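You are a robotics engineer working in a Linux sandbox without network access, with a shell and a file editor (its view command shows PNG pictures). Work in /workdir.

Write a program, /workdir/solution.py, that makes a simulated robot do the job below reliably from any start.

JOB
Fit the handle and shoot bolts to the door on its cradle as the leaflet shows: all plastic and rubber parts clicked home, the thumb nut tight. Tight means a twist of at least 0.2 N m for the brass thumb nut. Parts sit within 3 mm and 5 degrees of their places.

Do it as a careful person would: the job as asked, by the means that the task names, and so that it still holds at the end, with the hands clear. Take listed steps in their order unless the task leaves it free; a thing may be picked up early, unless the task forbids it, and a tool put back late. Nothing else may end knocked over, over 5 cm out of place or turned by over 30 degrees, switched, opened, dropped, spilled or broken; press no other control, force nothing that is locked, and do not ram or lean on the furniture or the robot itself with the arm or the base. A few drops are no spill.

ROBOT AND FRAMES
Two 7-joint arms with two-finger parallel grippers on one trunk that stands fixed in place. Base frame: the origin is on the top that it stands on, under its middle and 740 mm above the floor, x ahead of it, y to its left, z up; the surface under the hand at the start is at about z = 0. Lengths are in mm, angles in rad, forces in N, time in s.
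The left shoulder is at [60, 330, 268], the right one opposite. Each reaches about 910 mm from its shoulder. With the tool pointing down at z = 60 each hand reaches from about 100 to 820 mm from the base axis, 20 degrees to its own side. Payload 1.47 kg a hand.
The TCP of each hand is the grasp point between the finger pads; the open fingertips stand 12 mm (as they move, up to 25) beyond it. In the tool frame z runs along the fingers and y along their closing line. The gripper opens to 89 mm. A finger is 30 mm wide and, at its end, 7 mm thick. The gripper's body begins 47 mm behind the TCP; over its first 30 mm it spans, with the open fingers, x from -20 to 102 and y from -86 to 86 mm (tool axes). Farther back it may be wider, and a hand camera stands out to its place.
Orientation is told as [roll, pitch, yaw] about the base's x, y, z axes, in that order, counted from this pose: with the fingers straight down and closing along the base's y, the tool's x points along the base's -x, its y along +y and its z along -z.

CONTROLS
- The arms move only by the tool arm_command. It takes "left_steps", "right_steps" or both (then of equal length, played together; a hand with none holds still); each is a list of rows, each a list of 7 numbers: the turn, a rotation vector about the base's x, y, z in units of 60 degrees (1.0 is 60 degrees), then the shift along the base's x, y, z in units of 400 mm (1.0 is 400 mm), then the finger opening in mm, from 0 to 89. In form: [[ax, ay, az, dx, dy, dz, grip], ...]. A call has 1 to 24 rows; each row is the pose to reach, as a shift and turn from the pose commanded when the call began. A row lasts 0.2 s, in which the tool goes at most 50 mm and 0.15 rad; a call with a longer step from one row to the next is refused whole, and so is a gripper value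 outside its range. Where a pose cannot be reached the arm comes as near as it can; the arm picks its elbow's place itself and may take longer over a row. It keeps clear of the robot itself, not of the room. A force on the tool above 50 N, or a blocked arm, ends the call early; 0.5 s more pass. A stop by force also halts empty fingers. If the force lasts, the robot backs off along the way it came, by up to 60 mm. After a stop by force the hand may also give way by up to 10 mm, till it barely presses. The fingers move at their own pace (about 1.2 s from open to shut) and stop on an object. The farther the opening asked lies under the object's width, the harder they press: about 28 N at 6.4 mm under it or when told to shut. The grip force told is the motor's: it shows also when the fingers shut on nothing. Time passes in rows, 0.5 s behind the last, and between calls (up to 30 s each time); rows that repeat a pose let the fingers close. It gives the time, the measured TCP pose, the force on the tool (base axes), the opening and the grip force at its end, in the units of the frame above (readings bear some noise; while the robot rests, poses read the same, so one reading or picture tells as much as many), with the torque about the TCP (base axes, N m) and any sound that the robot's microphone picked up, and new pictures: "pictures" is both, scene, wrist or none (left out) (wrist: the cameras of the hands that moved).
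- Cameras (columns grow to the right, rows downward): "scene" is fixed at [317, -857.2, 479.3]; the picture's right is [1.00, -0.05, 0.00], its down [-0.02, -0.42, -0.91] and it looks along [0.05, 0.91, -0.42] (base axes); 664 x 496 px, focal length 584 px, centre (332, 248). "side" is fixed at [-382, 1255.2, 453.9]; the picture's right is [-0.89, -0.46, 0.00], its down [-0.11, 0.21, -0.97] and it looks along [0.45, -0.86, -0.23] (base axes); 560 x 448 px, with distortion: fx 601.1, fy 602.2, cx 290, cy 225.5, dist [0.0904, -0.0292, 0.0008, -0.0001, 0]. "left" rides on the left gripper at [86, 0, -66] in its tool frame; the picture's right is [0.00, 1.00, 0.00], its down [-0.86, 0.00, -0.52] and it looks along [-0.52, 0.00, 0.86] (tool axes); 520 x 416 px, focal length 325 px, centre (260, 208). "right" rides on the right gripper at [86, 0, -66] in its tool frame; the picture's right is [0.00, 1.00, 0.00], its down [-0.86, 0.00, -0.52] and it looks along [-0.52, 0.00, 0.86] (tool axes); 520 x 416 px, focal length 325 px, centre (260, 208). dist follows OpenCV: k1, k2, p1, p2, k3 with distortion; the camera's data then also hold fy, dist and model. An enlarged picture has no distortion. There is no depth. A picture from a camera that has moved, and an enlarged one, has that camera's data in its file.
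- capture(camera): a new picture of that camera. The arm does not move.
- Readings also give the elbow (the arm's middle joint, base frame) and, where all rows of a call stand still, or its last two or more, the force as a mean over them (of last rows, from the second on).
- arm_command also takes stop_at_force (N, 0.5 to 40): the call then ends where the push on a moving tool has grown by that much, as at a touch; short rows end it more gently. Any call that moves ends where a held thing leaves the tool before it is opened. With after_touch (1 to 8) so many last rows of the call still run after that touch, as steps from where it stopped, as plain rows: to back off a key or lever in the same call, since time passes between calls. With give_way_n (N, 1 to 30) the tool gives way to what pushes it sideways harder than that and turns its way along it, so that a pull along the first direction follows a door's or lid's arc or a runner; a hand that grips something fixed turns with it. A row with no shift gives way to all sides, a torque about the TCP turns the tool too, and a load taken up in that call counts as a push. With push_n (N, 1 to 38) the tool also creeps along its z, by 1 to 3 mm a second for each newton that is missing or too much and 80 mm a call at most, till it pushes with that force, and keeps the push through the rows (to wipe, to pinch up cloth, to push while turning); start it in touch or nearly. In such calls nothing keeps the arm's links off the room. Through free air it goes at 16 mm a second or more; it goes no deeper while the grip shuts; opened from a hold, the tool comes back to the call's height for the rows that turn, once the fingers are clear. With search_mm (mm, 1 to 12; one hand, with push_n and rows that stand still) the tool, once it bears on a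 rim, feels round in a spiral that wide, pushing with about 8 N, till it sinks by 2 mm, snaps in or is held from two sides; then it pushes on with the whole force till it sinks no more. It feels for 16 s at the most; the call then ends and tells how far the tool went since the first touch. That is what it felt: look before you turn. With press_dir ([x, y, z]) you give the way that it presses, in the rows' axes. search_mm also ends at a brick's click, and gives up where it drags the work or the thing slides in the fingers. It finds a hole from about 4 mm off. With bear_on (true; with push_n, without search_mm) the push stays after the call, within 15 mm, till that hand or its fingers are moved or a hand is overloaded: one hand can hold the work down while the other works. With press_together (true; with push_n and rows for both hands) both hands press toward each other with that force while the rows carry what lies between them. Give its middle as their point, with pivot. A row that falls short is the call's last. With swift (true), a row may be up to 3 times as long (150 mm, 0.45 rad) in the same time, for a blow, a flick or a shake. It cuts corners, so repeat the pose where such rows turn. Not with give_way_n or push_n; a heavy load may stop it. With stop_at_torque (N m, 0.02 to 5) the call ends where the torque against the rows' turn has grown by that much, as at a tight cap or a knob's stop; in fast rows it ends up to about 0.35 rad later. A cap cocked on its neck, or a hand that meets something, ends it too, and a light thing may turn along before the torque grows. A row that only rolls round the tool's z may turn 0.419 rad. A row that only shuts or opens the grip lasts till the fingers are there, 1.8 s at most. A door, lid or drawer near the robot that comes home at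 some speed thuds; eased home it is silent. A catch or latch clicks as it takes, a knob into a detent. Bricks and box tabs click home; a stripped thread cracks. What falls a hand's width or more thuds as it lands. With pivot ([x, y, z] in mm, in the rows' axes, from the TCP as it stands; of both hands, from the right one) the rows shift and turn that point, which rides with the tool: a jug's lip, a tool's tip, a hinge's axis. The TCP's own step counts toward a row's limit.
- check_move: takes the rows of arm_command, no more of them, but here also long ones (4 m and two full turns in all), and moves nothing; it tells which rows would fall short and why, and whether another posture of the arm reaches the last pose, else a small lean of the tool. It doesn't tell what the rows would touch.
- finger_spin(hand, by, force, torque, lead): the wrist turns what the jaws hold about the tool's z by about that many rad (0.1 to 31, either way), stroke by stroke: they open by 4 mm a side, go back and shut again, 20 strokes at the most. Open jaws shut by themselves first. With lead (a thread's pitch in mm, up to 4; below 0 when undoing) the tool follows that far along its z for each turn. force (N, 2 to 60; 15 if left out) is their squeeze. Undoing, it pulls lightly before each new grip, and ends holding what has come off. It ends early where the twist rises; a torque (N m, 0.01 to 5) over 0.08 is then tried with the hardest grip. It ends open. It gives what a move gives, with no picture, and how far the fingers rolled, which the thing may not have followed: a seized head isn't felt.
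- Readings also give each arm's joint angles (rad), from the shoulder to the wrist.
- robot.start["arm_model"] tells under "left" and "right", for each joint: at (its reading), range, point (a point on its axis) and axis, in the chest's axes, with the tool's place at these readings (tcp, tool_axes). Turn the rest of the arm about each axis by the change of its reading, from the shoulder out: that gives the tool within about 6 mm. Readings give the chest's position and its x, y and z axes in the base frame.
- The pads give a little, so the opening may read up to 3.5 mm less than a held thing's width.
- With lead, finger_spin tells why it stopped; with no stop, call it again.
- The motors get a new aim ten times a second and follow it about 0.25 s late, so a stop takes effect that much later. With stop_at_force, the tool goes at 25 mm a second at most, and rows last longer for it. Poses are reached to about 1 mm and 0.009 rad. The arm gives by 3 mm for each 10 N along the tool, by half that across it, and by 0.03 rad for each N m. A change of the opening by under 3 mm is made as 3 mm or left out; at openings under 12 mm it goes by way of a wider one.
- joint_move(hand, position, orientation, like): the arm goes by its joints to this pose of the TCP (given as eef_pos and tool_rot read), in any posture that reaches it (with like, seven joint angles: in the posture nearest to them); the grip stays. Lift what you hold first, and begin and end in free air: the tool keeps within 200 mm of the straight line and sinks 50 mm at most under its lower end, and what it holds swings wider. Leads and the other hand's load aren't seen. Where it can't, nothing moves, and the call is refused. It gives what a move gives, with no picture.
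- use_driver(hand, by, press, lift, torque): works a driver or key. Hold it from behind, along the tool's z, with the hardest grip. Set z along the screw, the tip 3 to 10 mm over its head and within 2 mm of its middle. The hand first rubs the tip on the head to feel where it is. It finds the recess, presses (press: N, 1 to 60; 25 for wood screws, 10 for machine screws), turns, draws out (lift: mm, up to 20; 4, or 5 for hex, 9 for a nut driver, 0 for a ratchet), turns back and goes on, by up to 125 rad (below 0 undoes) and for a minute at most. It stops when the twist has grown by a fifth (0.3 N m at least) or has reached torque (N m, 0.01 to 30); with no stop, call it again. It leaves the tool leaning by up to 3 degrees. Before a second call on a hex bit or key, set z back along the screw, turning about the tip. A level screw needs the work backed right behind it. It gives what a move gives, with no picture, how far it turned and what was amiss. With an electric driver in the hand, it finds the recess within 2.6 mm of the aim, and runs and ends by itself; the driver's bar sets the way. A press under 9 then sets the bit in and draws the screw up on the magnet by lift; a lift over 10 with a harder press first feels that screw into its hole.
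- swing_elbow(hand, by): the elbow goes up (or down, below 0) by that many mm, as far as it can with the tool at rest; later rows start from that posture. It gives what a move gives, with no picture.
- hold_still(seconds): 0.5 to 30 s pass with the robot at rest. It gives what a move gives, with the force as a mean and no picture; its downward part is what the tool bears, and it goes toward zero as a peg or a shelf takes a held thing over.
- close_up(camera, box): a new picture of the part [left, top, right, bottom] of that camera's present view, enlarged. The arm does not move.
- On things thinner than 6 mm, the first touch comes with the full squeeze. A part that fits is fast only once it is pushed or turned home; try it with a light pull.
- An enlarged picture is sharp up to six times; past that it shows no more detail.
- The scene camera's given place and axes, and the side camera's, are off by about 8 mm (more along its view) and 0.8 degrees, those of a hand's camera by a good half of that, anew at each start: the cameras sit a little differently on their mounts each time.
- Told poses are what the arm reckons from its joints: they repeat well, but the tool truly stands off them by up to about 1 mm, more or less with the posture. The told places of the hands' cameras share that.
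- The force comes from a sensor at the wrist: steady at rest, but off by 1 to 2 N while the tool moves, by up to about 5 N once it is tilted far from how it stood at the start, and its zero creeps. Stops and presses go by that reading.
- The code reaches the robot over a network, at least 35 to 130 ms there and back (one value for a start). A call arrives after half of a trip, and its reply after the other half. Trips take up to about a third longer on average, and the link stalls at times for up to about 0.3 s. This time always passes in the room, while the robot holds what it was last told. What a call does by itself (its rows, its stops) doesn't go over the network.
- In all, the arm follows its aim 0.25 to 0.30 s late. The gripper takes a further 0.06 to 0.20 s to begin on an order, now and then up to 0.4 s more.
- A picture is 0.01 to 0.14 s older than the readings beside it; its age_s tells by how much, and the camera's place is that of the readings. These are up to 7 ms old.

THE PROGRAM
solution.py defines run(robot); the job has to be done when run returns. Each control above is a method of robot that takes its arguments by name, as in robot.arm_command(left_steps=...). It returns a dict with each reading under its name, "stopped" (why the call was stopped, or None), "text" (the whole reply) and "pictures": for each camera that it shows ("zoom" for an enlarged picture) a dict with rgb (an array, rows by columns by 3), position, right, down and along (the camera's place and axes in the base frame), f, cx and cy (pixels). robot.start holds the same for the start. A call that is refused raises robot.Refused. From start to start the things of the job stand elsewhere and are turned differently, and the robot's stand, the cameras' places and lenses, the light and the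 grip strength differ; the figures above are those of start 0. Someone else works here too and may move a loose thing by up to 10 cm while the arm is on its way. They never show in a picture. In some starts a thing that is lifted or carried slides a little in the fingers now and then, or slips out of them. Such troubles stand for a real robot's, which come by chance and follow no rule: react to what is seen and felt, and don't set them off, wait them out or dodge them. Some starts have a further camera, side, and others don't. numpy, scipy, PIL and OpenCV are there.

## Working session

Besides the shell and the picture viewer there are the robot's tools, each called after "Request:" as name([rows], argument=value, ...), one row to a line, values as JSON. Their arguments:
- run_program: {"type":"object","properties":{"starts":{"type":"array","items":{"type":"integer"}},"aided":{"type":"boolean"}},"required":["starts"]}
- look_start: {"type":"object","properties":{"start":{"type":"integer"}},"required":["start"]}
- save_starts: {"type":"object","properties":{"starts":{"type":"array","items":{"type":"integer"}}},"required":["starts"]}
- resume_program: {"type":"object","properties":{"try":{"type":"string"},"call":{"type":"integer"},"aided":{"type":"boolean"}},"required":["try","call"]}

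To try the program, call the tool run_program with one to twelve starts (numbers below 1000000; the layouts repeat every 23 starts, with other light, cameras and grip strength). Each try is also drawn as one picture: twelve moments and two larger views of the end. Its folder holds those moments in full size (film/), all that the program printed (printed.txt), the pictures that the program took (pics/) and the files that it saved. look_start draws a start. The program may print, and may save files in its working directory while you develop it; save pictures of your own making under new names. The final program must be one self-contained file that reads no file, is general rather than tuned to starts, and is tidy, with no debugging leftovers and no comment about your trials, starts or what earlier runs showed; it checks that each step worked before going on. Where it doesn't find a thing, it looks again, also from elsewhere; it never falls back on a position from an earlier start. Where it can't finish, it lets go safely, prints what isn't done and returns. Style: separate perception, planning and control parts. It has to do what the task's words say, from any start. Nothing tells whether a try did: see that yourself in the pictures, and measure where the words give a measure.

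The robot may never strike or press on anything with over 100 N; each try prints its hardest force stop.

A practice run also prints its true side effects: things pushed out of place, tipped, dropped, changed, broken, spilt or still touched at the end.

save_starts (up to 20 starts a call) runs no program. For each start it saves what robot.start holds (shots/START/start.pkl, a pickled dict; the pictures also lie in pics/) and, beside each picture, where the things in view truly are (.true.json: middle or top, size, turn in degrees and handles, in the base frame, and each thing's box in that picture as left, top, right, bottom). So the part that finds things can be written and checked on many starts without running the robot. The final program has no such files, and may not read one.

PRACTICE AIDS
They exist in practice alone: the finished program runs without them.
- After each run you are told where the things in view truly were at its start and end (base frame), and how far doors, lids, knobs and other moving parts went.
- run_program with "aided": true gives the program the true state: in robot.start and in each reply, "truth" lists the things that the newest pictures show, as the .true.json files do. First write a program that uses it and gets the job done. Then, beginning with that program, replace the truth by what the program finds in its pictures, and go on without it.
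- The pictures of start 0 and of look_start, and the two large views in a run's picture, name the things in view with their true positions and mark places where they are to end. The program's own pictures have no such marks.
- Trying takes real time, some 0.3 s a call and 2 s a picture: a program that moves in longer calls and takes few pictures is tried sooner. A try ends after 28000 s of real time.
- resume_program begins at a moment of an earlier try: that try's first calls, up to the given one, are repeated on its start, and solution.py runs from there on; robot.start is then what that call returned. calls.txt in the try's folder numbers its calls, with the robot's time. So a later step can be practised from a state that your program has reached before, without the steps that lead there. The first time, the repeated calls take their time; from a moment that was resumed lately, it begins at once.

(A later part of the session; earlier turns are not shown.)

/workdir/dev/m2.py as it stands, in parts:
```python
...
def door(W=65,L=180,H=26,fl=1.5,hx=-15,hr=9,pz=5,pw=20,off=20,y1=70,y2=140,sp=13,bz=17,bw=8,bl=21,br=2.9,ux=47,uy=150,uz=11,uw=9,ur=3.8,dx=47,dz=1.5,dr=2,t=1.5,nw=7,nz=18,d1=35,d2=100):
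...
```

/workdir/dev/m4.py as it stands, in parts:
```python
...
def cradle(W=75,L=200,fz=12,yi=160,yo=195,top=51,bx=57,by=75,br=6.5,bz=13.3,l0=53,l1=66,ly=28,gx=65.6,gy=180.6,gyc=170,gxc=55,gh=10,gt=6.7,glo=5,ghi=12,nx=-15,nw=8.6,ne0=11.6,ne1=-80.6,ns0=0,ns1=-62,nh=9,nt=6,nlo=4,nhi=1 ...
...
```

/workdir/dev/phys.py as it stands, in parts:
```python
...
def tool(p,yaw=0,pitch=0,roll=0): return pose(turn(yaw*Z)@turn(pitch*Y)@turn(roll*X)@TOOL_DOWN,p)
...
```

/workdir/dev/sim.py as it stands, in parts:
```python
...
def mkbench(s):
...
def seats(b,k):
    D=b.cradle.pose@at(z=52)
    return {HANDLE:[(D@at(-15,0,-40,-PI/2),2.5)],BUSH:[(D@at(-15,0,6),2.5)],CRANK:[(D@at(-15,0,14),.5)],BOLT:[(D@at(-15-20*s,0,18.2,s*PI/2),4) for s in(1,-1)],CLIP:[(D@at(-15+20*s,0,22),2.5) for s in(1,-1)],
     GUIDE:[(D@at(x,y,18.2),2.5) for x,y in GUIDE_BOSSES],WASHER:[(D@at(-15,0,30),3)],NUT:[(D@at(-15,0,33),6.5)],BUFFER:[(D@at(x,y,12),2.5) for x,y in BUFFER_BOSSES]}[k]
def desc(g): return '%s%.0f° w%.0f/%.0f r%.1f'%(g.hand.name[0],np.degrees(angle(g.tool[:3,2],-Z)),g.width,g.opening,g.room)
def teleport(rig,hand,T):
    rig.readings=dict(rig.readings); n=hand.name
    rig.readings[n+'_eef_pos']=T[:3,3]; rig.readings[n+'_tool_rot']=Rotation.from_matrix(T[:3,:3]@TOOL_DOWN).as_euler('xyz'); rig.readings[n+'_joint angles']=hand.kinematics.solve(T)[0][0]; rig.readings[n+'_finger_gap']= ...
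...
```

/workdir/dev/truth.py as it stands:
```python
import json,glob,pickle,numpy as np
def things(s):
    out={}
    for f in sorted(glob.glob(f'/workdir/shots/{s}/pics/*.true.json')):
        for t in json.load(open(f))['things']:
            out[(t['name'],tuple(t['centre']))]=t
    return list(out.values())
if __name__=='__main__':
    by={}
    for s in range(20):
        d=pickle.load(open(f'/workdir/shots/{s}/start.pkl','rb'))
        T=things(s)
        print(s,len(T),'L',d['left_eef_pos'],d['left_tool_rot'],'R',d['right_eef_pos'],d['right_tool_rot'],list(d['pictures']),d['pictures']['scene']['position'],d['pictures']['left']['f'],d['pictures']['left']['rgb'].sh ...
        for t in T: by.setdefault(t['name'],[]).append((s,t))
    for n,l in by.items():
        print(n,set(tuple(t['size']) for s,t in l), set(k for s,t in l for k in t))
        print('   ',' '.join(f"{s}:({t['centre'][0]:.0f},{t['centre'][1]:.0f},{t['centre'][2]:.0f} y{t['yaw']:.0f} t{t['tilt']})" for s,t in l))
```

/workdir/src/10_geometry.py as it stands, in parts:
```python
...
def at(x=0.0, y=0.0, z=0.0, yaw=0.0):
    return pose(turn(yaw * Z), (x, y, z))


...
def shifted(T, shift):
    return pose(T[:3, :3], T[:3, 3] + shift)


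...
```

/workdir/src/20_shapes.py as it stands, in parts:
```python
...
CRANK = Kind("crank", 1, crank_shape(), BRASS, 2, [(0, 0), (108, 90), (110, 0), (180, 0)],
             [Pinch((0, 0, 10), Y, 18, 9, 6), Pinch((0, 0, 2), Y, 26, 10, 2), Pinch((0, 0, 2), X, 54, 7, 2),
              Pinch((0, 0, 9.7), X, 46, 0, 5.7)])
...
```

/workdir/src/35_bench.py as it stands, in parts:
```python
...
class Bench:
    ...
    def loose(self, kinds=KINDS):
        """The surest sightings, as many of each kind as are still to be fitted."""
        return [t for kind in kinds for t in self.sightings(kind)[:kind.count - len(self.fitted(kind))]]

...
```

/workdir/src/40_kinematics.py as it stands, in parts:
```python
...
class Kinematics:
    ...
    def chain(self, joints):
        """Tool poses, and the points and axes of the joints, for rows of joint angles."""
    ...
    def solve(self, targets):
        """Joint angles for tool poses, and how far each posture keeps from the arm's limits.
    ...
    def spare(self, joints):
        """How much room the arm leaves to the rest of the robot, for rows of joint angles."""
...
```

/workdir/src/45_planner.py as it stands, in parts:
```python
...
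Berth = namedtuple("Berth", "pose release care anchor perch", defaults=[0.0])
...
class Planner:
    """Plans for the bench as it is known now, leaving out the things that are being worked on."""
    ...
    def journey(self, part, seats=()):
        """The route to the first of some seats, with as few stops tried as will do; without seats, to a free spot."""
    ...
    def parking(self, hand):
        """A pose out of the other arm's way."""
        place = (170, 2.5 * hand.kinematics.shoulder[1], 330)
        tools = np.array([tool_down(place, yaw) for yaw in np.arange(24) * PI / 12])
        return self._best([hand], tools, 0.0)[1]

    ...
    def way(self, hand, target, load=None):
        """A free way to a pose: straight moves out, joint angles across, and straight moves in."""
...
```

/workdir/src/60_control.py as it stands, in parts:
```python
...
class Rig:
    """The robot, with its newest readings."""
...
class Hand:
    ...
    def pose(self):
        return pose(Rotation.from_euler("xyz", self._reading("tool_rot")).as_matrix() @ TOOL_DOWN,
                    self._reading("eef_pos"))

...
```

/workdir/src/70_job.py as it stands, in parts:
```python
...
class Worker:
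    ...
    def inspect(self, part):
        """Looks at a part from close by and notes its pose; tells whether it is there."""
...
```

```bash
cd /workdir && cat src/40_kinematics.py src/45_planner.py
```

```text
# ======================================================================================
# Planning
# ======================================================================================

class Kinematics:
    """One arm's joints. Postures keep the elbow up: the third joint stays at zero."""

    SOLVED = [0, 1, 3, 4, 5, 6]

    def __init__(self, model, chest):
        self.zero = np.array(model["at"])
        self.limits = np.array(model["range"])
        self.points = apply(chest, model["point"])
        self.axes = unit(np.array(model["axis"]) @ chest[:3, :3].T)
        self.tool = chest @ pose(Rotation.from_matrix(np.array(model["tool_axes"]).T).as_matrix(), model["tcp"])
        self.shoulder = self.points[0]

    def chain(self, joints):
        """Tool poses, and the points and axes of the joints, for rows of joint angles."""
        joints = np.atleast_2d(joints)
        R, p = np.tile(np.eye(3), (len(joints), 1, 1)), np.zeros((len(joints), 3))
        points, axes = [], []
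        for point, axis, a in zip(self.points, self.axes, (joints - self.zero).T):
            points.append(R @ point + p)
            axes.append(R @ axis)
            K = np.cross(np.eye(3), axis)
            R = R @ (np.eye(3) + np.sin(a)[:, None, None] * K + (1 - np.cos(a))[:, None, None] * (K @ K))
            p = points[-1] - R @ point
        tools = np.tile(np.eye(4), (len(joints), 1, 1))
        tools[:, :3, :3], tools[:, :3, 3] = R @ self.tool[:3, :3], R @ self.tool[:3, 3] + p
        return tools, np.stack(points, axis=1), np.stack(axes, axis=1)

    def solve(self, targets):
        """Joint angles for tool poses, and how far each posture keeps from the arm's limits.

        That room is in rad; it is below zero where the pose is out of reach.
        """
        targets = np.reshape(targets, (-1, 4, 4))
        joints = np.tile([0.0, 0.0, 0.0, 2.0, 0.0, 1.2, 0.0], (len(targets), 1))
        wrist = targets[:, :3, 3] - 247 * targets[:, :3, 2] - self.shoulder
        joints[:, 0] = np.arctan2(wrist[:, 1], wrist[:, 0]) * np.sign(self.axes[0, 2])
        tools, _, axes = self.chain(joints)
        twist = Rotation.from_matrix(targets[:, :3, :3] @ tools[:, :3, :3].transpose(0, 2, 1)).as_quat()
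        joints[:, 6] = 2 * np.arctan2((twist[:, :3] * axes[:, 6]).sum(axis=1), twist[:, 3])
        for _ in range(16):
            tools, points, axes = self.chain(joints)
            error = np.c_[turn_vector(targets[:, :3, :3] @ tools[:, :3, :3].transpose(0, 2, 1)),
                          (targets[:, :3, 3] - tools[:, :3, 3]) / 300]
            if np.abs(error).max() < 1e-3:
                break
            J = np.concatenate([axes, np.cross(axes, tools[:, None, :3, 3] - points) / 300], axis=2)[:, self.SOLVED]
            step = np.linalg.solve(J @ J.transpose(0, 2, 1) + 1e-3 * np.eye(6), J @ error[..., None])[..., 0]
            joints[:, self.SOLVED] += step / np.maximum(np.abs(step).max(axis=1, keepdims=True) / 0.5, 1)
        joints[:, [0, 4, 6]] = wrap(joints[:, [0, 4, 6]])
        room = np.minimum(joints - self.limits[:, 0], self.limits[:, 1] - joints) * (1, 1, 1, 2, 1, 1, 1)
        room = np.minimum.reduce([room.min(axis=1), joints[:, 5] - 0.15, joints[:, 3] - 0.6])
        return joints, np.where(np.abs(error).max(axis=1) < 3e-3, room, -1.0)

    def spare(self, joints):
        """How much room the arm leaves to the rest of the robot, for rows of joint angles."""
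        tools, points, _ = self.chain(joints)
        limbs = [(points[:, 4] + share * (points[:, 3] - points[:, 4]), 78) for share in (0.2, 0.4, 0.6)]
        limbs += [(points[:, 4], 70), (points[:, 6], 62)]
        limbs += [(tools[:, :3, :3] @ np.array(point, float) + tools[:, :3, 3], radius)
                  for point, radius in (((0, 0, -110), 50), ((0, 0, -20), 70), ((93, 0, -83), 30))]
        x, y, z = self.shoulder
        posts = [((x, -y, z), 200 * Z, 121), ((x, -y, 0), z * Z, 45), ((0, 0, 0), 70 * Z, 20), ((-60, 0, 0), 600 * Z, 36)]
        column, chest = ((x, y, 0), 200 * Z, 60), ((-10, -260, 200), 520 * Y, 42)
        pairs = [*itertools.product(limbs, posts), (limbs[-1], column), (limbs[3], chest)]
        return np.min([np.linalg.norm(limb - np.clip(limb, start, start + span), axis=1) - radius - girth
                       for (limb, radius), (start, span, girth) in pairs], axis=0)

    def forearm(self, joints):
        """Points on the underside of the forearm and the wrist, for rows of joint angles."""
        points = self.chain(joints)[1]
        line = points[:, 4, None] + (points[:, 3] - points[:, 4])[:, None] * np.array([[0], [0.3], [0.6]])
        hull = np.array([(0, 0, -62), (60, 0, -30), (-60, 0, -30), (0, 60, -30), (0, -60, -30)])
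        return (line[:, :, None] + hull).reshape(len(points), -1, 3)


class Relief:
    """The height of the things over a stretch of the bench, with the things swollen by three margins."""

    def __init__(self, solids, low, high, cell, margins):
        self.low, self.cell = np.array(low, float), cell
        heights = np.zeros(np.ceil((high - self.low) / cell).astype(int), np.float32)
        for planes, corners in solids.bodies:
            first = np.maximum((corners.min(axis=0)[:2] - margins[0] - self.low) // cell, 0).astype(int)
            last = np.minimum((corners.max(axis=0)[:2] + margins[0] - self.low) // cell + 2, heights.shape).astype(int)
            if np.all(last > first):
                x, y = np.mgrid[first[0]:last[0], first[1]:last[1]] * cell + self.low[:, None, None]
                patch = heights[first[0]:last[0], first[1]:last[1]]
                np.maximum(patch, body_top(planes, x, y, margins[0]), out=patch)
        sizes = [2 * round((margin - margins[0]) / cell) + 1 for margin in margins]
        self.heights = np.dstack([cv2.dilate(heights, cv2.getStructuringElement(cv2.MORPH_ELLIPSE, (size, size)))
                                  for size in sizes])

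    def room(self, points):
        """For each row of points, how far the lowest stays above the things, at each margin."""
        points = points.astype(np.float32)
        rows, columns = ((points[..., k] - np.float32(self.low[k])) / np.float32(self.cell) for k in (0, 1))
        heights = cv2.remap(self.heights, columns, rows, cv2.INTER_NEAREST)
        return np.stack([(points[..., 2] - heights[..., k]).min(axis=1) for k in range(3)], axis=1)

    def room_at(self, tools, probes):
        """The same for probe points that ride with each of some tool poses."""
        probes = np.c_[probes, np.ones(len(probes))].T.astype(np.float32)
        batches = np.array_split(np.asarray(tools, np.float32)[:, :3], len(tools) // 300 + 1)
        return np.vstack([self.room((batch.reshape(-1, 4) @ probes).reshape(len(batch), 3, -1).swapaxes(1, 2))
                          for batch in batches])


@functools.lru_cache(None)
def probes_of(gap, sweep):
    """Probe points on the fingers, and on the rest of the hand."""
    boxes = finger_boxes(gap, sweep)
    return box_probes(boxes[:8], 3.4), box_probes(boxes[8:] + HAND_BOXES, 15.0)


Holds = namedtuple("Holds", "poses widths costs leaders")
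Holds.__doc__ = "Tool poses in a part's frame; leaders names for each a hold that is turned the same way."
Berth = namedtuple("Berth", "pose release care anchor perch", defaults=[0.0])
Berth.__doc__ = """A place for a part: how far above it the fingers may let go, the cost of a leaning tool,
the thing with the hole or pin that takes the part, if any, and how high the part rests till it is made fast."""
Options = namedtuple("Options", "keys tools parts joints costs")
Options.__doc__ = "The holds that work at a berth; a key numbers the hand and the hold."
Grip = namedtuple("Grip", "hand tool part width opening room berth")
Grip.__doc__ = "Poses of the tool and of the part, the part's width, the opening and the room under the fingers."


HEADROOM = 55.0  # how far above its work a hand comes and goes
TILTS = np.radians([a + b for a in range(0, 360, 90) for b in (0, 10, 18, 25, 35, 45, 55, 65, 72, 80)])


@functools.lru_cache(None)
def holds_of(kind):
    """All the ways in which the pads can cover enough of a pinch of this kind of part."""
    body = np.vstack([kind.shape.points, kind.shape.solids.corners])
    offsets = np.array([(across, 0, depth) for across in range(-12, 13, 2) for depth in range(-4, 9)])
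    poses, widths, costs, leaders = [], [], [], []
    for pinch in kind.pinches:
        side, tip, endwise = np.cross(pinch.up, pinch.axis), fingertip(pinch.width), pinch.axis is Z
        face = np.array([a * pinch.half_length * side + b * pinch.half_height * pinch.up
                         for a in np.linspace(-1, 1, 9) for b in np.linspace(-1, 1, 13)])
        tilts = [0.0] if endwise and not kind.folds else TILTS
        for tilt, flip in itertools.product(tilts, (1, -1) if kind.folds == 1 or endwise else (1,)):
            z = -np.cos(tilt) * pinch.up - np.sin(tilt) * side
            R = np.c_[np.cross(flip * pinch.axis, z), flip * pinch.axis, z]
            pads, rest = (points @ R - offsets[:, None] for points in (face, body - pinch.middle))
            # the pads end a little short of the fingertips
            cover = (np.abs(pads[..., 0]) < 14.5) * np.clip(-pads[..., 2] / 2.5 - 0.3, 0, 1)
            share = cover.mean(axis=1) * (cover.max(axis=1) > 0.85)
            in_way = (np.abs(rest[..., 1]) > pinch.width / 2 + 0.3) & (np.abs(rest[..., 0]) < 17) & (rest[..., 2] < 1)
            enough = 0.7 if endwise else 0.1 if pinch.half_height < 1.5 else 0.2
            good = np.flatnonzero((share > enough) & ~(in_way | (rest[..., 2] < -55)).any(axis=1))
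            if len(good):
                leaders += [len(poses) + len(good) // 2] * len(good)
            for k in good:
                poses.append(pose(R, pinch.middle + R @ (offsets[k] - tip * Z)))
                hidden = max(-inverse(poses[-1])[0, 3] - 25, 0)  # the seat should lie on the camera's side
                widths.append(pinch.width)
                costs.append(4 * (1 - share[k]) ** 2 + 0.04 * abs(offsets[k, 0]) + 0.04 * abs(offsets[k, 2] - 4)
                             + 0.3 * hidden + pinch.cost)
    return Holds(*map(np.array, (poses, widths, costs, leaders)))


def tool_down(position, yaw, pitch=0.0):
    return pose(turn(yaw * Z) @ turn(pitch * Y) @ TOOL_DOWN, position)


class Planner:
    """Plans for the bench as it is known now, leaving out the things that are being worked on."""

    REGRIP = 4.0  # the cost of setting a part down on its way

    def __init__(self, bench, hands, without=(), failed=()):
        self.bench, self.hands, self.failed = bench, hands, failed
        self.solids = bench.solids(without)
        self.coarse = Relief(self.solids + TRUNK_PLATE, (-200, -1300), (950, 1300), 4.0, (6, 12, 22))
        self._fine = {}

    def fine(self, point):
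        key = tuple(np.round(point[:2] / 20))
        if key not in self._fine:
            self._fine[key] = Relief(self.solids, 20 * np.array(key) - 90, 20 * np.array(key) + 90, 0.5, (0.7, 2, 4.5))
        return self._fine[key]

    def postures(self, hand, tools):
        """Joint angles for tool poses, with a cost that is infinite where the arm can't go or rise from."""
        joints, room = hand.kinematics.solve(tools)
        spare, rows = hand.kinematics.spare(joints), room > 0
        if rows.any():
            raised, room_above = hand.kinematics.solve(at(z=HEADROOM) @ tools[rows])
            room[rows] = np.minimum(room[rows], room_above + 0.02)
            spare[rows] = np.minimum(spare[rows], hand.kinematics.spare(raised))
        clear = self.coarse.room(hand.kinematics.forearm(joints))[:, 0] > 0
        cost = 8 * np.maximum(0.3 - room, 0) + np.maximum(70 - spare, 0) ** 2 / 1000 + 0.5 * hand.parked
        for failed_hand, tool in self.failed:
            alike = (np.linalg.norm(tools[:, :3, 3] - tool[:3, 3], axis=1) < 70) & (failed_hand is hand)
            cost += 5.0 * (alike & ((tools[:, :3, :3] * tool[:3, :3]).sum(axis=(1, 2)) > 2.75))
        return joints, np.where((room > 0.04) & clear & (spare > 0), cost, np.inf)

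    def crowding(self, tools, width, sweep):
        """The cost of how near the hand comes to other things at each pose; infinite where it would touch."""
        fingers, body = probes_of(width, sweep)
        room = self.fine(np.median(tools[:, :3, 3], axis=0)).room_at(tools, fingers)
        costs = 1.2 * np.maximum(1.5 - room[:, 0], 0) + (room[:, 1:] < 0.3) @ (2.0, 0.7)
        costs[room[:, 0] < 0.3] = np.inf
        free = np.isfinite(costs)
        if free.any():
            room = self.coarse.room_at(tools[free], body)
            costs[free] += np.where(room[:, 0] > 3, (room[:, 1:] < (6, 12)) @ (1.5, 0.4), np.inf)
        return costs

    def options(self, kind, holds, berth, placing):
        """The holds that work for picking a part from a berth, or for placing it there."""
        parts = np.array([berth.pose @ face @ twin for face in kind.faces for twin in kind.twins])
        parts[:, 2, 3] += placing * berth.release
        leaders, group = np.unique(holds.leaders, return_inverse=True)
        led = parts[:, None] @ holds.poses[leaders]
        lean, slope = np.arccos(np.clip(-led[..., 2, 2], -1, 1)), np.abs(led[..., 2, 1])
        usable = (lean < 1.16) & (slope < (0.15 if placing else 0.6))
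        joints, reach = np.zeros((2, *usable.shape, 7)), np.full((2, *usable.shape), np.inf)
        for side, hand in enumerate(self.hands if usable.any() else ()):
            joints[side][usable], reach[side][usable] = self.postures(hand, led[usable])
        reach += (berth.care if placing else 1.5) * lean ** 2 + 6 * slope + 0.5 * np.maximum(-led[..., 2, 0], 0)
        reach += 0.3 * berth.release * (placing and berth.anchor is None)
        variant, hold = np.nonzero(np.isfinite(reach).any(axis=0)[:, group])
        tools, costs = parts[variant] @ holds.poses[hold], np.zeros(len(hold))
        for width in np.unique(holds.widths[hold]):
            rows = holds.widths[hold] == width
            costs[rows] = self.crowding(tools[rows], width, 5 if placing else 7)
        costs = costs + reach[:, variant, group[hold]]
        side, row = np.nonzero(np.isfinite(costs))
        return Options(side * len(holds.poses) + hold[row], tools[row], parts[variant[row]],
                       joints[side, variant[row], group[hold[row]]], costs[side, row])

    def _grip(self, holds, options, row, berth, sweeps):
        side, hold = divmod(options.keys[row], len(holds.poses))
        tool, width = options.tools[row], holds.widths[hold]
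        rooms = [self.fine(tool[:3, 3]).room_at([tool], probes_of(width, sweep)[0])[0] for sweep in sweeps]
        sweep = max([s for s, room in zip(sweeps, rooms) if room[1] > 0.3], default=sweeps[0])
        return Grip(self.hands[side], tool, options.parts[row], width, width + sweep, rooms[0][0], berth)

    def route(self, part, goals, stops=()):
        """The first pick and placement on the cheapest way of a part to one of the goals, by way of any stops.
< truncated lines 247-276 >
...s[first] - hand.joints).max(axis=1)[:, None]
                      + np.abs(pick.joints[first, None] - place.joints[second]).max(axis=2))
            costs = pick.costs[first, None] + place.costs[second] + 0.15 * travel + onward[index] + styles[key]
            a, b = np.unravel_index(costs.argmin(), costs.shape)
            best = min(best, (costs[a, b], index, first[a], second[b]), key=lambda choice: choice[0])
        cost, index, first, second = best
        if index is None:
            return np.inf, None, None
        return (cost, self._grip(holds, pick, first, here, (7, 11, 16)),
                self._grip(holds, places[index], second, berths[index], (5, 9)))

    def journey(self, part, seats=()):
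        """The route to the first of some seats, with as few stops tried as will do; without seats, to a free spot."""
        if not seats:
            route = self.route(part, self.spots(part))
            return route if route[0] < 12 else self.route(part, self.spots(part) + self.spots(part, part.pose))
        goals, stops = seats[:1], seats[1:] + self.stands(part.kind)
        route = self.route(part, goals, stops)
        for limit, rest in ((17, None), (28, part.pose)):
            if route[0] > limit:
                stops = stops + self.spots(part, rest)
                route = self.route(part, goals, stops)
        return route

    def placement(self, hand, kind, held, width, berths):
        """The best way to place a part as the hand now holds it, or None."""
        holds = Holds(np.array([inverse(held)]), np.array([width]), np.zeros(1), np.zeros(1, int))
        choices = []
        for berth in berths:
            options = self.options(kind, holds, berth, True)
            costs = options.costs + 0.3 * np.abs(options.joints - hand.joints).max(axis=1, initial=0)
            choices += [(costs[row], options, row, berth) for row in np.flatnonzero(options.keys == hand.side)]
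        if not choices:
            return None
        return self._grip(holds, *min(choices, key=lambda choice: choice[0])[1:], (5, 9))

    def stands(self, kind):
        """The free places on the kit board where a part can stand upright."""
        places = {GUIDE: GUIDE_STANDS, BUFFER: BUFFER_STANDS}.get(kind, []) if self.bench.board else []
        poses = [self.bench.board.pose @ at(x, y, BOARD_TOP) for x, y in places]
        free = [T for T in poses if self.coarse.room_at([T], kind.shape.points * (1, 1, 0))[0, 1] > -1]
        return [Berth(T, 4.0, 2.0, self.bench.board) for T in free]

    def spots(self, part, rest=None, releases=(1.0, 6.0)):
        """Berths on free stretches of the bench, near a part and where both arms reach.

        The part lies there in its usual way, or tilted as in a given pose.
        """
        kind, near = part.kind, part.middle
        rest = kind.rests[0] if rest is None else kind.grounded(rest[:3, :3])
        heights = self.coarse.heights[..., 0]
        rows, columns = np.mgrid[:heights.shape[0]:3, :heights.shape[1]:3].reshape(2, -1)
        points = np.c_[self.coarse.low + self.coarse.cell * np.c_[rows, columns], heights[rows, columns]]
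        offsets = points[:, 1] - self.bench.cradle.pose[1, 3]
        inside = (points[:, 0] > 110) & (points[:, 0] < 620) & (offsets > -510) & (offsets < 400)
        free = np.full(len(points), -kind.radius)
        for level in (0, BOARD_TOP):
            bare = (np.abs(heights - level) < 0.5).astype(np.uint8)
            free += cv2.distanceTransform(bare, cv2.DIST_L2, 5)[rows, columns] * self.coarse.cell
        points, free = points[inside & (free > 12)], free[inside & (free > 12)]
        if not len(points):
            return []
        reaches = np.array([np.linalg.norm((points - hand.kinematics.shoulder)[:, :2], axis=1) for hand in self.hands])
        strain = np.maximum(np.abs(reaches - 430) - 130, 0) / 25
        costs = np.maximum(70 - free, 0) / 8 + 2 * (points[:, 2] > 0) + np.linalg.norm(points - near, axis=1) / 300
        chosen = {int(np.argmin(costs + share)) for share in (strain.min(axis=0), strain.max(axis=0))}
        return [Berth(shifted(T, points[k]), release, 1.5, None)
                for k in chosen for release in releases for T in kind.spun(rest, PI / 3)]

    def placement_aside(self, hand, part, held, width):
        """The same on a free stretch of the bench: lying in its usual way if it can, else as it is held."""
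        for rest in (None, tool_down((0, 0, 0), 0) @ held, hand.pose @ held):
            grip = self.placement(hand, part.kind, held, width, self.spots(part, rest, (1, 5, 10, 18)))
            if grip:
                return grip
        return None

    def _pushers(self, part, frame):
        """Poses of shut fingers just behind a part that is to go along a frame's x, and their costs."""
        corners = apply(inverse(frame) @ part.pose, part.shape.solids.corners)
        (rear, _, low), high = corners.min(axis=0), corners[:, 2].max()
        tools, costs = [], []
        for yaw, pitch, roll in itertools.product(range(4), (0, 0.35, -0.35, 0.7, -0.7), np.arange(-3, 4) * 0.22):
            R = turn(roll * X) @ turn(pitch * Y) @ turn(yaw * PI / 2 * Z) @ TOOL_DOWN
            fingers = probes_of(0.0, 0.0)[0] @ R.T
            for z in (low + 2, (low + high) / 2 - 1):
                rise = z - fingers[:, 2].min()
                tips = fingers[fingers[:, 2] + rise < max(high, z + 1)]
                for aside in (0, -4, 4):
                    tools.append(frame @ pose(R, (rear - 3 - tips[:, 0].max(), aside - tips[:, 1].mean(), rise)))
                    costs.append(3 * pitch ** 2 + 4 * roll ** 2 + 0.2 * abs(aside) + (yaw % 2 == 0) + 0.2 * (z - low))
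        return np.array(tools), np.array(costs)

    def _pushes(self, part):
        """The free pushes of a part: each with its shift, the fingers' first poses and their costs."""
        middle, corners = part.middle, apply(part.pose, part.shape.solids.corners)
        span = part.kind.radius + 190
        around, crowded = (Relief(solids, middle[:2] - span, middle[:2] + span, 1.0, (0.7, 2, 4.5))
                           for solids in (self.solids, self.solids + part.solids))
        core = np.c_[middle[:2] + 0.6 * (corners - middle)[:, :2], np.full(len(corners), corners[:, 2].min())]
        fingers, body = probes_of(0.0, 0.0)
        for heading in np.arange(24) * PI / 12:
            frame = at(*middle[:2], 0, heading)
            tools, costs = self._pushers(part, frame)
            for length in range(0, 131, 10):
                shift = length * frame[:3, 0]
                room = (around if length else crowded).room_at(pose(position=shift) @ tools, fingers)
                clear = (room[:, 0] > 0.3) & (self.coarse.room_at(pose(position=shift) @ tools, body)[:, 0] > 3)
                tools, costs = tools[clear], (costs + 0.3 * (room[:, 1] < 0.3))[clear]
                if not len(tools) or abs(around.room(core[None] + shift)[0, 0]) > 2.5:
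                    break
                if length in (20, 40, 60, 90, 130):
                    yield shift, tools, costs

    def shove(self, part):
        """The best hand, first pose and shift for pushing a part with shut fingers to where it can be taken."""
        corners, pushes, choices = apply(part.pose, part.shape.solids.corners), [], []
        for shift, tools, costs in self._pushes(part):
            gap = min(self.solids.clearance(corners + shift + 3 * Z).min(), 45)
            costs = costs + 0.05 * np.linalg.norm(shift) - 0.1 * gap + 0.1 * max(110 - (part.middle + shift)[0], 0)
            rows = np.argsort(costs)[:120]
            pushes.append((shift, tools[rows], costs[rows]))
        for shift, tools, costs in sorted(pushes, key=lambda push: push[2][0]):
            totals = np.array([costs + sum(self.postures(hand, pose(position=end) @ tools)[1] for end in (0, shift))
                               for hand in self.hands])
            side, row = np.unravel_index(totals.argmin(), totals.shape)
            if np.isfinite(totals[side, row]):
                there = Berth(shifted(part.pose, shift), 0, 0, None)
                picks = self.options(part.kind, holds_of(part.kind), there, False)
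                cost = totals[side, row] + picks.costs.min(initial=20) - np.log1p(len(picks.keys))
                choices.append((cost, self.hands[side], tools[row], shift))
            if len(choices) >= 12 and min(choice[0] for choice in choices) < 3 or len(choices) >= 40:
                break
        return min(choices, key=lambda choice: choice[0])[1:] if choices else None

    def touch(self, point, gap, sweep, leans):
        """The best hand and pose for bringing the fingertips, at a gap, down on a point; or None."""
        tools, costs = [], []
        for yaw, lean in itertools.product(np.arange(24) * PI / 12, leans):
            for across in [12 * np.sign(lean)] if lean else (0, -4, 4) if len(leans) > 1 else (0,):
                tools.append(tool_down(point, yaw, lean) @ at(across, 0, -fingertip(gap)))
                costs.append(30 * lean ** 2 + 0.1 * abs(across))
        tools = np.array(tools)
        return self._best(self.hands, tools, costs + self.crowding(tools, gap, sweep))

    def _best(self, hands, tools, costs):
        choices = []
        for hand in hands:
            joints, reach = self.postures(hand, tools)
            totals = costs + reach + 0.3 * np.abs(joints - hand.joints).max(axis=1)
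            choices.append((totals.min(), hand, tools[totals.argmin()]))
        cost, hand, tool = min(choices, key=lambda choice: choice[0])
        return (hand, tool) if np.isfinite(cost) else None

    def viewpoint(self, hands, point, reach, pitch, radius=0.0, unlike=(), heading=None):
        """The best hand and pose for seeing a point from so far off, from another side than some views."""
        targets = point + radius * np.array([X, -X, Y, -Y, 0 * Z]) + 3 * Z
        others = (self.solids + TRUNK_PLATE).near(point, reach)
        tools, costs = [], []
        for yaw, lean, scale in itertools.product(np.arange(24) * PI / 12, (0.55, 0.25, -0.05, -0.35), (1, 1.3)):
            camera = tool_down((0, 0, 0), yaw, lean) @ hands[0].mount
            eye = point - scale * reach * camera[:3, 2]
            tools.append(tool_down(eye - camera[:3, 3], yaw, lean))
            alike = sum(max(0.6 - angle(eye - point, view.eye - point), 0) for view in unlike)
            hidden = others.hide(targets, eye).mean() if radius else 0
            astray = 0 if heading is None else abs(wrap(yaw - heading))
            costs.append(3 * abs(lean - pitch) + 5 * (scale - 1) + 12 * alike + 6 * hidden + 1.2 * astray)
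        tools = np.array(tools)
        room = self.coarse.room_at(tools, self._outline(89.0))[:, 2]
        return self._best(hands, tools, np.where(room > 25, costs, np.inf))

    def parking(self, hand):
        """A pose out of the other arm's way."""
        place = (170, 2.5 * hand.kinematics.shoulder[1], 330)
        tools = np.array([tool_down(place, yaw) for yaw in np.arange(24) * PI / 12])
        return self._best([hand], tools, 0.0)[1]

    @staticmethod
    def _outline(gap):
        return box_probes(finger_boxes(gap) + HAND_BOXES, 25.0)

    def way(self, hand, target, load=None):
        """A free way to a pose: straight moves out, joint angles across, and straight moves in."""
        probes = np.vstack([self._outline(hand.gap)] + ([] if load is None else [load]))
        tight = hand.kinematics.spare([hand.joints, hand.kinematics.solve(target)[0][0]]).min(initial=0) - 3

        def gates(T):
            """Poses to swing from or to: their cost, the corner on the way, the pose, its joints and the room."""
            outward = (T[:3, 3] - hand.kinematics.shoulder) * (1, 1, 0)
            easier = unit(outward) * np.clip(400 - np.linalg.norm(outward), -180, 120)
            legs = [[shifted(T, lift * Z + share * step) for share in np.linspace(0, 1, 8)]
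                    for lift in (0, 30, 65, 110, 170, 250) for step in (0 * X, 110 * X, easier)]
            legs += [[shifted(T, share * (easier + lift * Z)) for share in np.linspace(0, 1, 8)] for lift in (70, 150)]
            joints, reach = hand.kinematics.solve([leg[k] for leg in legs for k in (0, -1)])
            reach[hand.kinematics.spare(joints) < tight] = -1
            rooms = [self.coarse.room_at(leg, probes)[:, 0].min() + 10 if distance(leg[0], leg[-1]) else np.inf
                     for leg in legs]
            return [(distance(T, leg[0]) + 1.5 * distance(leg[0], leg[-1]), leg[0], leg[-1], q, room)
                    for leg, q, r, room in zip(legs, joints[1::2], np.minimum(reach[::2], reach[1::2]), rooms)
                    if r > 0 or distance(T, leg[-1]) < 1]

        choices = []
        outs = [gate if gate[0] else (*gate[:3], hand.joints, gate[4]) for gate in gates(hand.pose)]
        for out, into in sorted(itertools.product(outs, gates(target)), key=lambda pair: pair[0][0] + pair[1][0]):
            joints = np.linspace(out[3], into[3], int(np.abs(into[3] - out[3]).max() / 0.06) + 2)
            swing = self.coarse.room_at(hand.kinematics.chain(joints)[0], probes)[:, 1:].mean(axis=1).min()
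            least = min(out[4], into[4], swing, self.coarse.room(hand.kinematics.forearm(joints))[:, 0].min() + 18,
                        hand.kinematics.spare(joints).min() - tight + 15)
            choices.append((least, (out[1:3], joints, (into[2], into[1], target))))
            if least >= 18:
                break
        least, way = max(choices, key=lambda choice: choice[0])
        return way if least > 10 else None

    def door_grips(self, door, seat):
        """Tool poses in the door's frame for carrying it by opposite places of its wall, one for each hand."""
        places = [((x, 179.15), 0.0, abs(x) / 30) for x in (0, -25, 25)]
        places += [((x, y), PI / 2, 1.0) for x in (-64.15, 64.15) for y in (140, 120)]
        choices = []
        for (x, y), yaw, cost in places:
            grips = {}
            for hand, side in zip(self.hands, (1, -1)):
                turns = list(itertools.product((0, PI), np.radians(range(-30, 31, 10))))
                holds = np.array([tool_down((side * x, side * y, 5 + 14 * abs(np.sin(lean))), yaw + flip, lean)
                                  @ at(z=-fingertip(2)) for flip, lean in turns])
                costs = 6 * np.square(turns)[:, 1] + sum(self.crowding(T @ holds, 2.0, 16) for T in (door, seat))
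                (first, a), (second, b), (_, c) = (self.postures(hand, T @ holds)
                                                   for T in (door, seat, shifted(door, 110 * Z)))
                costs += a + b + c + np.where(np.abs(first - second).max(axis=1) < 2.5, 0, np.inf)
                grips[hand], cost = holds[costs.argmin()], cost + costs.min()
            choices.append((cost, grips))
        cost, grips = min(choices, key=lambda choice: choice[0])
        return grips if np.isfinite(cost) else None
```

```bash
cd /workdir/dev && cat > /tmp/d6.py <<'E'
import sys; sys.path.insert(0,'/workdir/dev')
from sim import *
b,R=mkbench(6); rig=Rig(R)
b.door.pose=b.cradle.pose@at(z=52)
p=b.loose([CRANK])[0]; print(p.middle)
p.pose=shifted(p.pose,np.array([0,-40,0.]))
S=[Berth(T,rel,10,b.door) for T,rel in seats(b,CRANK)]
P=Planner(b,rig.hands,[p]); c,a,z=P.journey(p,S)
print(desc(a),desc(z),a.tool.round(2),z.tool.round(2))
h=a.hand
teleport(rig,h,P.parking(h))
for g in (a,z):
    T=shifted(g.tool,55*Z); w=P.way(h,T); print(w is not None, h.kinematics.solve(T), h.kinematics.spare(h.kinematics.solve(T)[0])); teleport(rig,h,T)
E
python /tmp/d6.py
```

```text
[124.   235.     8.25]
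r25° w46/62 r6.6 r25° w46/55 r19.1 [[ -0.69  -0.64   0.32 125.57]
 [ -0.58   0.77   0.27 196.32]
 [ -0.42   0.    -0.91  33.7 ]
 [  0.     0.     0.     1.  ]] [[  0.     1.     0.   259.5 ]
 [  0.91   0.    -0.42  22.95]
 [ -0.42   0.    -0.91 100.2 ]
 [  0.     0.     0.     1.  ]]
False (array([[ 1.5 ,  0.27,  0.  ,  2.22, -0.77,  0.45, -1.67]]), array([0.3])) [-2.5]
True (array([[ 1.15,  0.19,  0.  ,  2.01, -0.18,  1.35, -0.34]]), array([1.2])) [127.87]
```

```bash
cd /workdir/dev && cat >> /tmp/d6.py <<'E'
teleport(rig,h,P.parking(h))
T=shifted(a.tool,55*Z)
import inspect,textwrap,solution
src=textwrap.dedent(inspect.getsource(Planner.way)).replace("choices.append((least,","dbg.append((round(least,1),out[0],into[0],round(out[4],1),round(into[4],1),round(swing,1),round(hand.kinematics.spare(joints).min(),1),tight));choices.append((least,")
g=dict(vars(solution)); g['dbg']=[]; exec(src,g); g['way'](P,h,T)
for d in sorted(g['dbg'],reverse=True)[:10]: print(d)
print(len(g['dbg']))
k=h.kinematics
for lift in (0,30,55,85,120,165,225):
    q,r=k.solve(shifted(a.tool,lift*Z)); print(lift,r,k.spare(q), k.chain(q)[1][0,[3,4,6]].round())
E
python /tmp/d6.py
```

```text
[124.   235.     8.25]
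r25° w46/62 r6.6 r25° w46/55 r19.1 [[ -0.69  -0.64   0.32 125.57]
 [ -0.58   0.77   0.27 196.32]
 [ -0.42   0.    -0.91  33.7 ]
 [  0.     0.     0.     1.  ]] [[  0.     1.     0.   259.5 ]
 [  0.91   0.    -0.42  22.95]
 [ -0.42   0.    -0.91 100.2 ]
 [  0.     0.     0.     1.  ]]
False (array([[ 1.5 ,  0.27,  0.  ,  2.22, -0.77,  0.45, -1.67]]), array([0.3])) [-2.5]
True (array([[ 1.15,  0.19,  0.  ,  2.01, -0.18,  1.35, -0.34]]), array([1.2])) [127.87]
(np.float32(-0.1), 330.2971208974817, 0.0, np.float32(399.6), inf, np.float32(-0.1), np.float64(-2.5), np.float64(-5.497537871888426))
(np.float32(-0.9), 276.2610485899557, 0.0, np.float32(229.6), inf, np.float32(-0.9), np.float64(-2.5), np.float64(-5.497537871888426))
(np.float32(-2.3), 270.2971208974817, 0.0, np.float32(339.6), inf, np.float32(-2.3), np.float64(-2.5), np.float64(-5.497537871888426))
(np.float32(-3.5), 110.0, 0.0, inf, inf, np.float32(-3.5), np.float64(-2.5), np.float64(-5.497537871888426))
(np.float32(-3.7), 191.62506873585687, 0.0, np.float32(229.6), inf, np.float32(-3.7), np.float64(-2.5), np.float64(-5.497537871888426))
(np.float32(-3.9), 225.2971208974817, 0.0, np.float32(294.6), inf, np.float32(-3.9), np.float64(-2.5), np.float64(-5.497537871888426))
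(np.float32(-5.2), 190.2971208974817, 0.0, np.float32(259.6), inf, np.float32(-5.2), np.float64(-2.5), np.float64(-5.497537871888426))
(np.float32(-5.3), 65.0, 0.0, inf, inf, np.float32(-5.3), np.float64(-2.5), np.float64(-5.497537871888426))
(np.float32(-6.3), 160.2971208974817, 0.0, np.float32(229.6), inf, np.float32(-6.3), np.float64(-2.5), np.float64(-5.497537871888426))
(np.float32(-6.7), 30.0, 0.0, inf, inf, np.float32(-6.7), np.float64(-2.5), np.float64(-5.497537871888426))
80
0 [0.22] [12.71] [[  76. -165.  515.]
 [  99.   75.  260.]
 [  77.  156.  169.]]
30 [0.26] [5.26] [[  72. -185.  528.]
 [  94.   70.  287.]
 [  77.  155.  199.]]
55 [0.3] [-2.5] [[  70. -201.  536.]
 [  89.   67.  309.]
 [  77.  156.  224.]]
85 [0.36] [-7.36] [[  67. -219.  544.]
 [  84.   64.  336.]
 [  77.  156.  254.]]
120 [0.43] [-11.99] [[  64. -238.  551.]
 [  78.   61.  369.]
 [  77.  156.  289.]]
165 [0.54] [-31.57] [[  62. -260.  557.]
 [  73.   59.  411.]
 [  77.  156.  334.]]
225 [0.68] [-40.01] [[  61. -281.  562.]
 [  66.   58.  468.]
 [  77.  156.  394.]]
```

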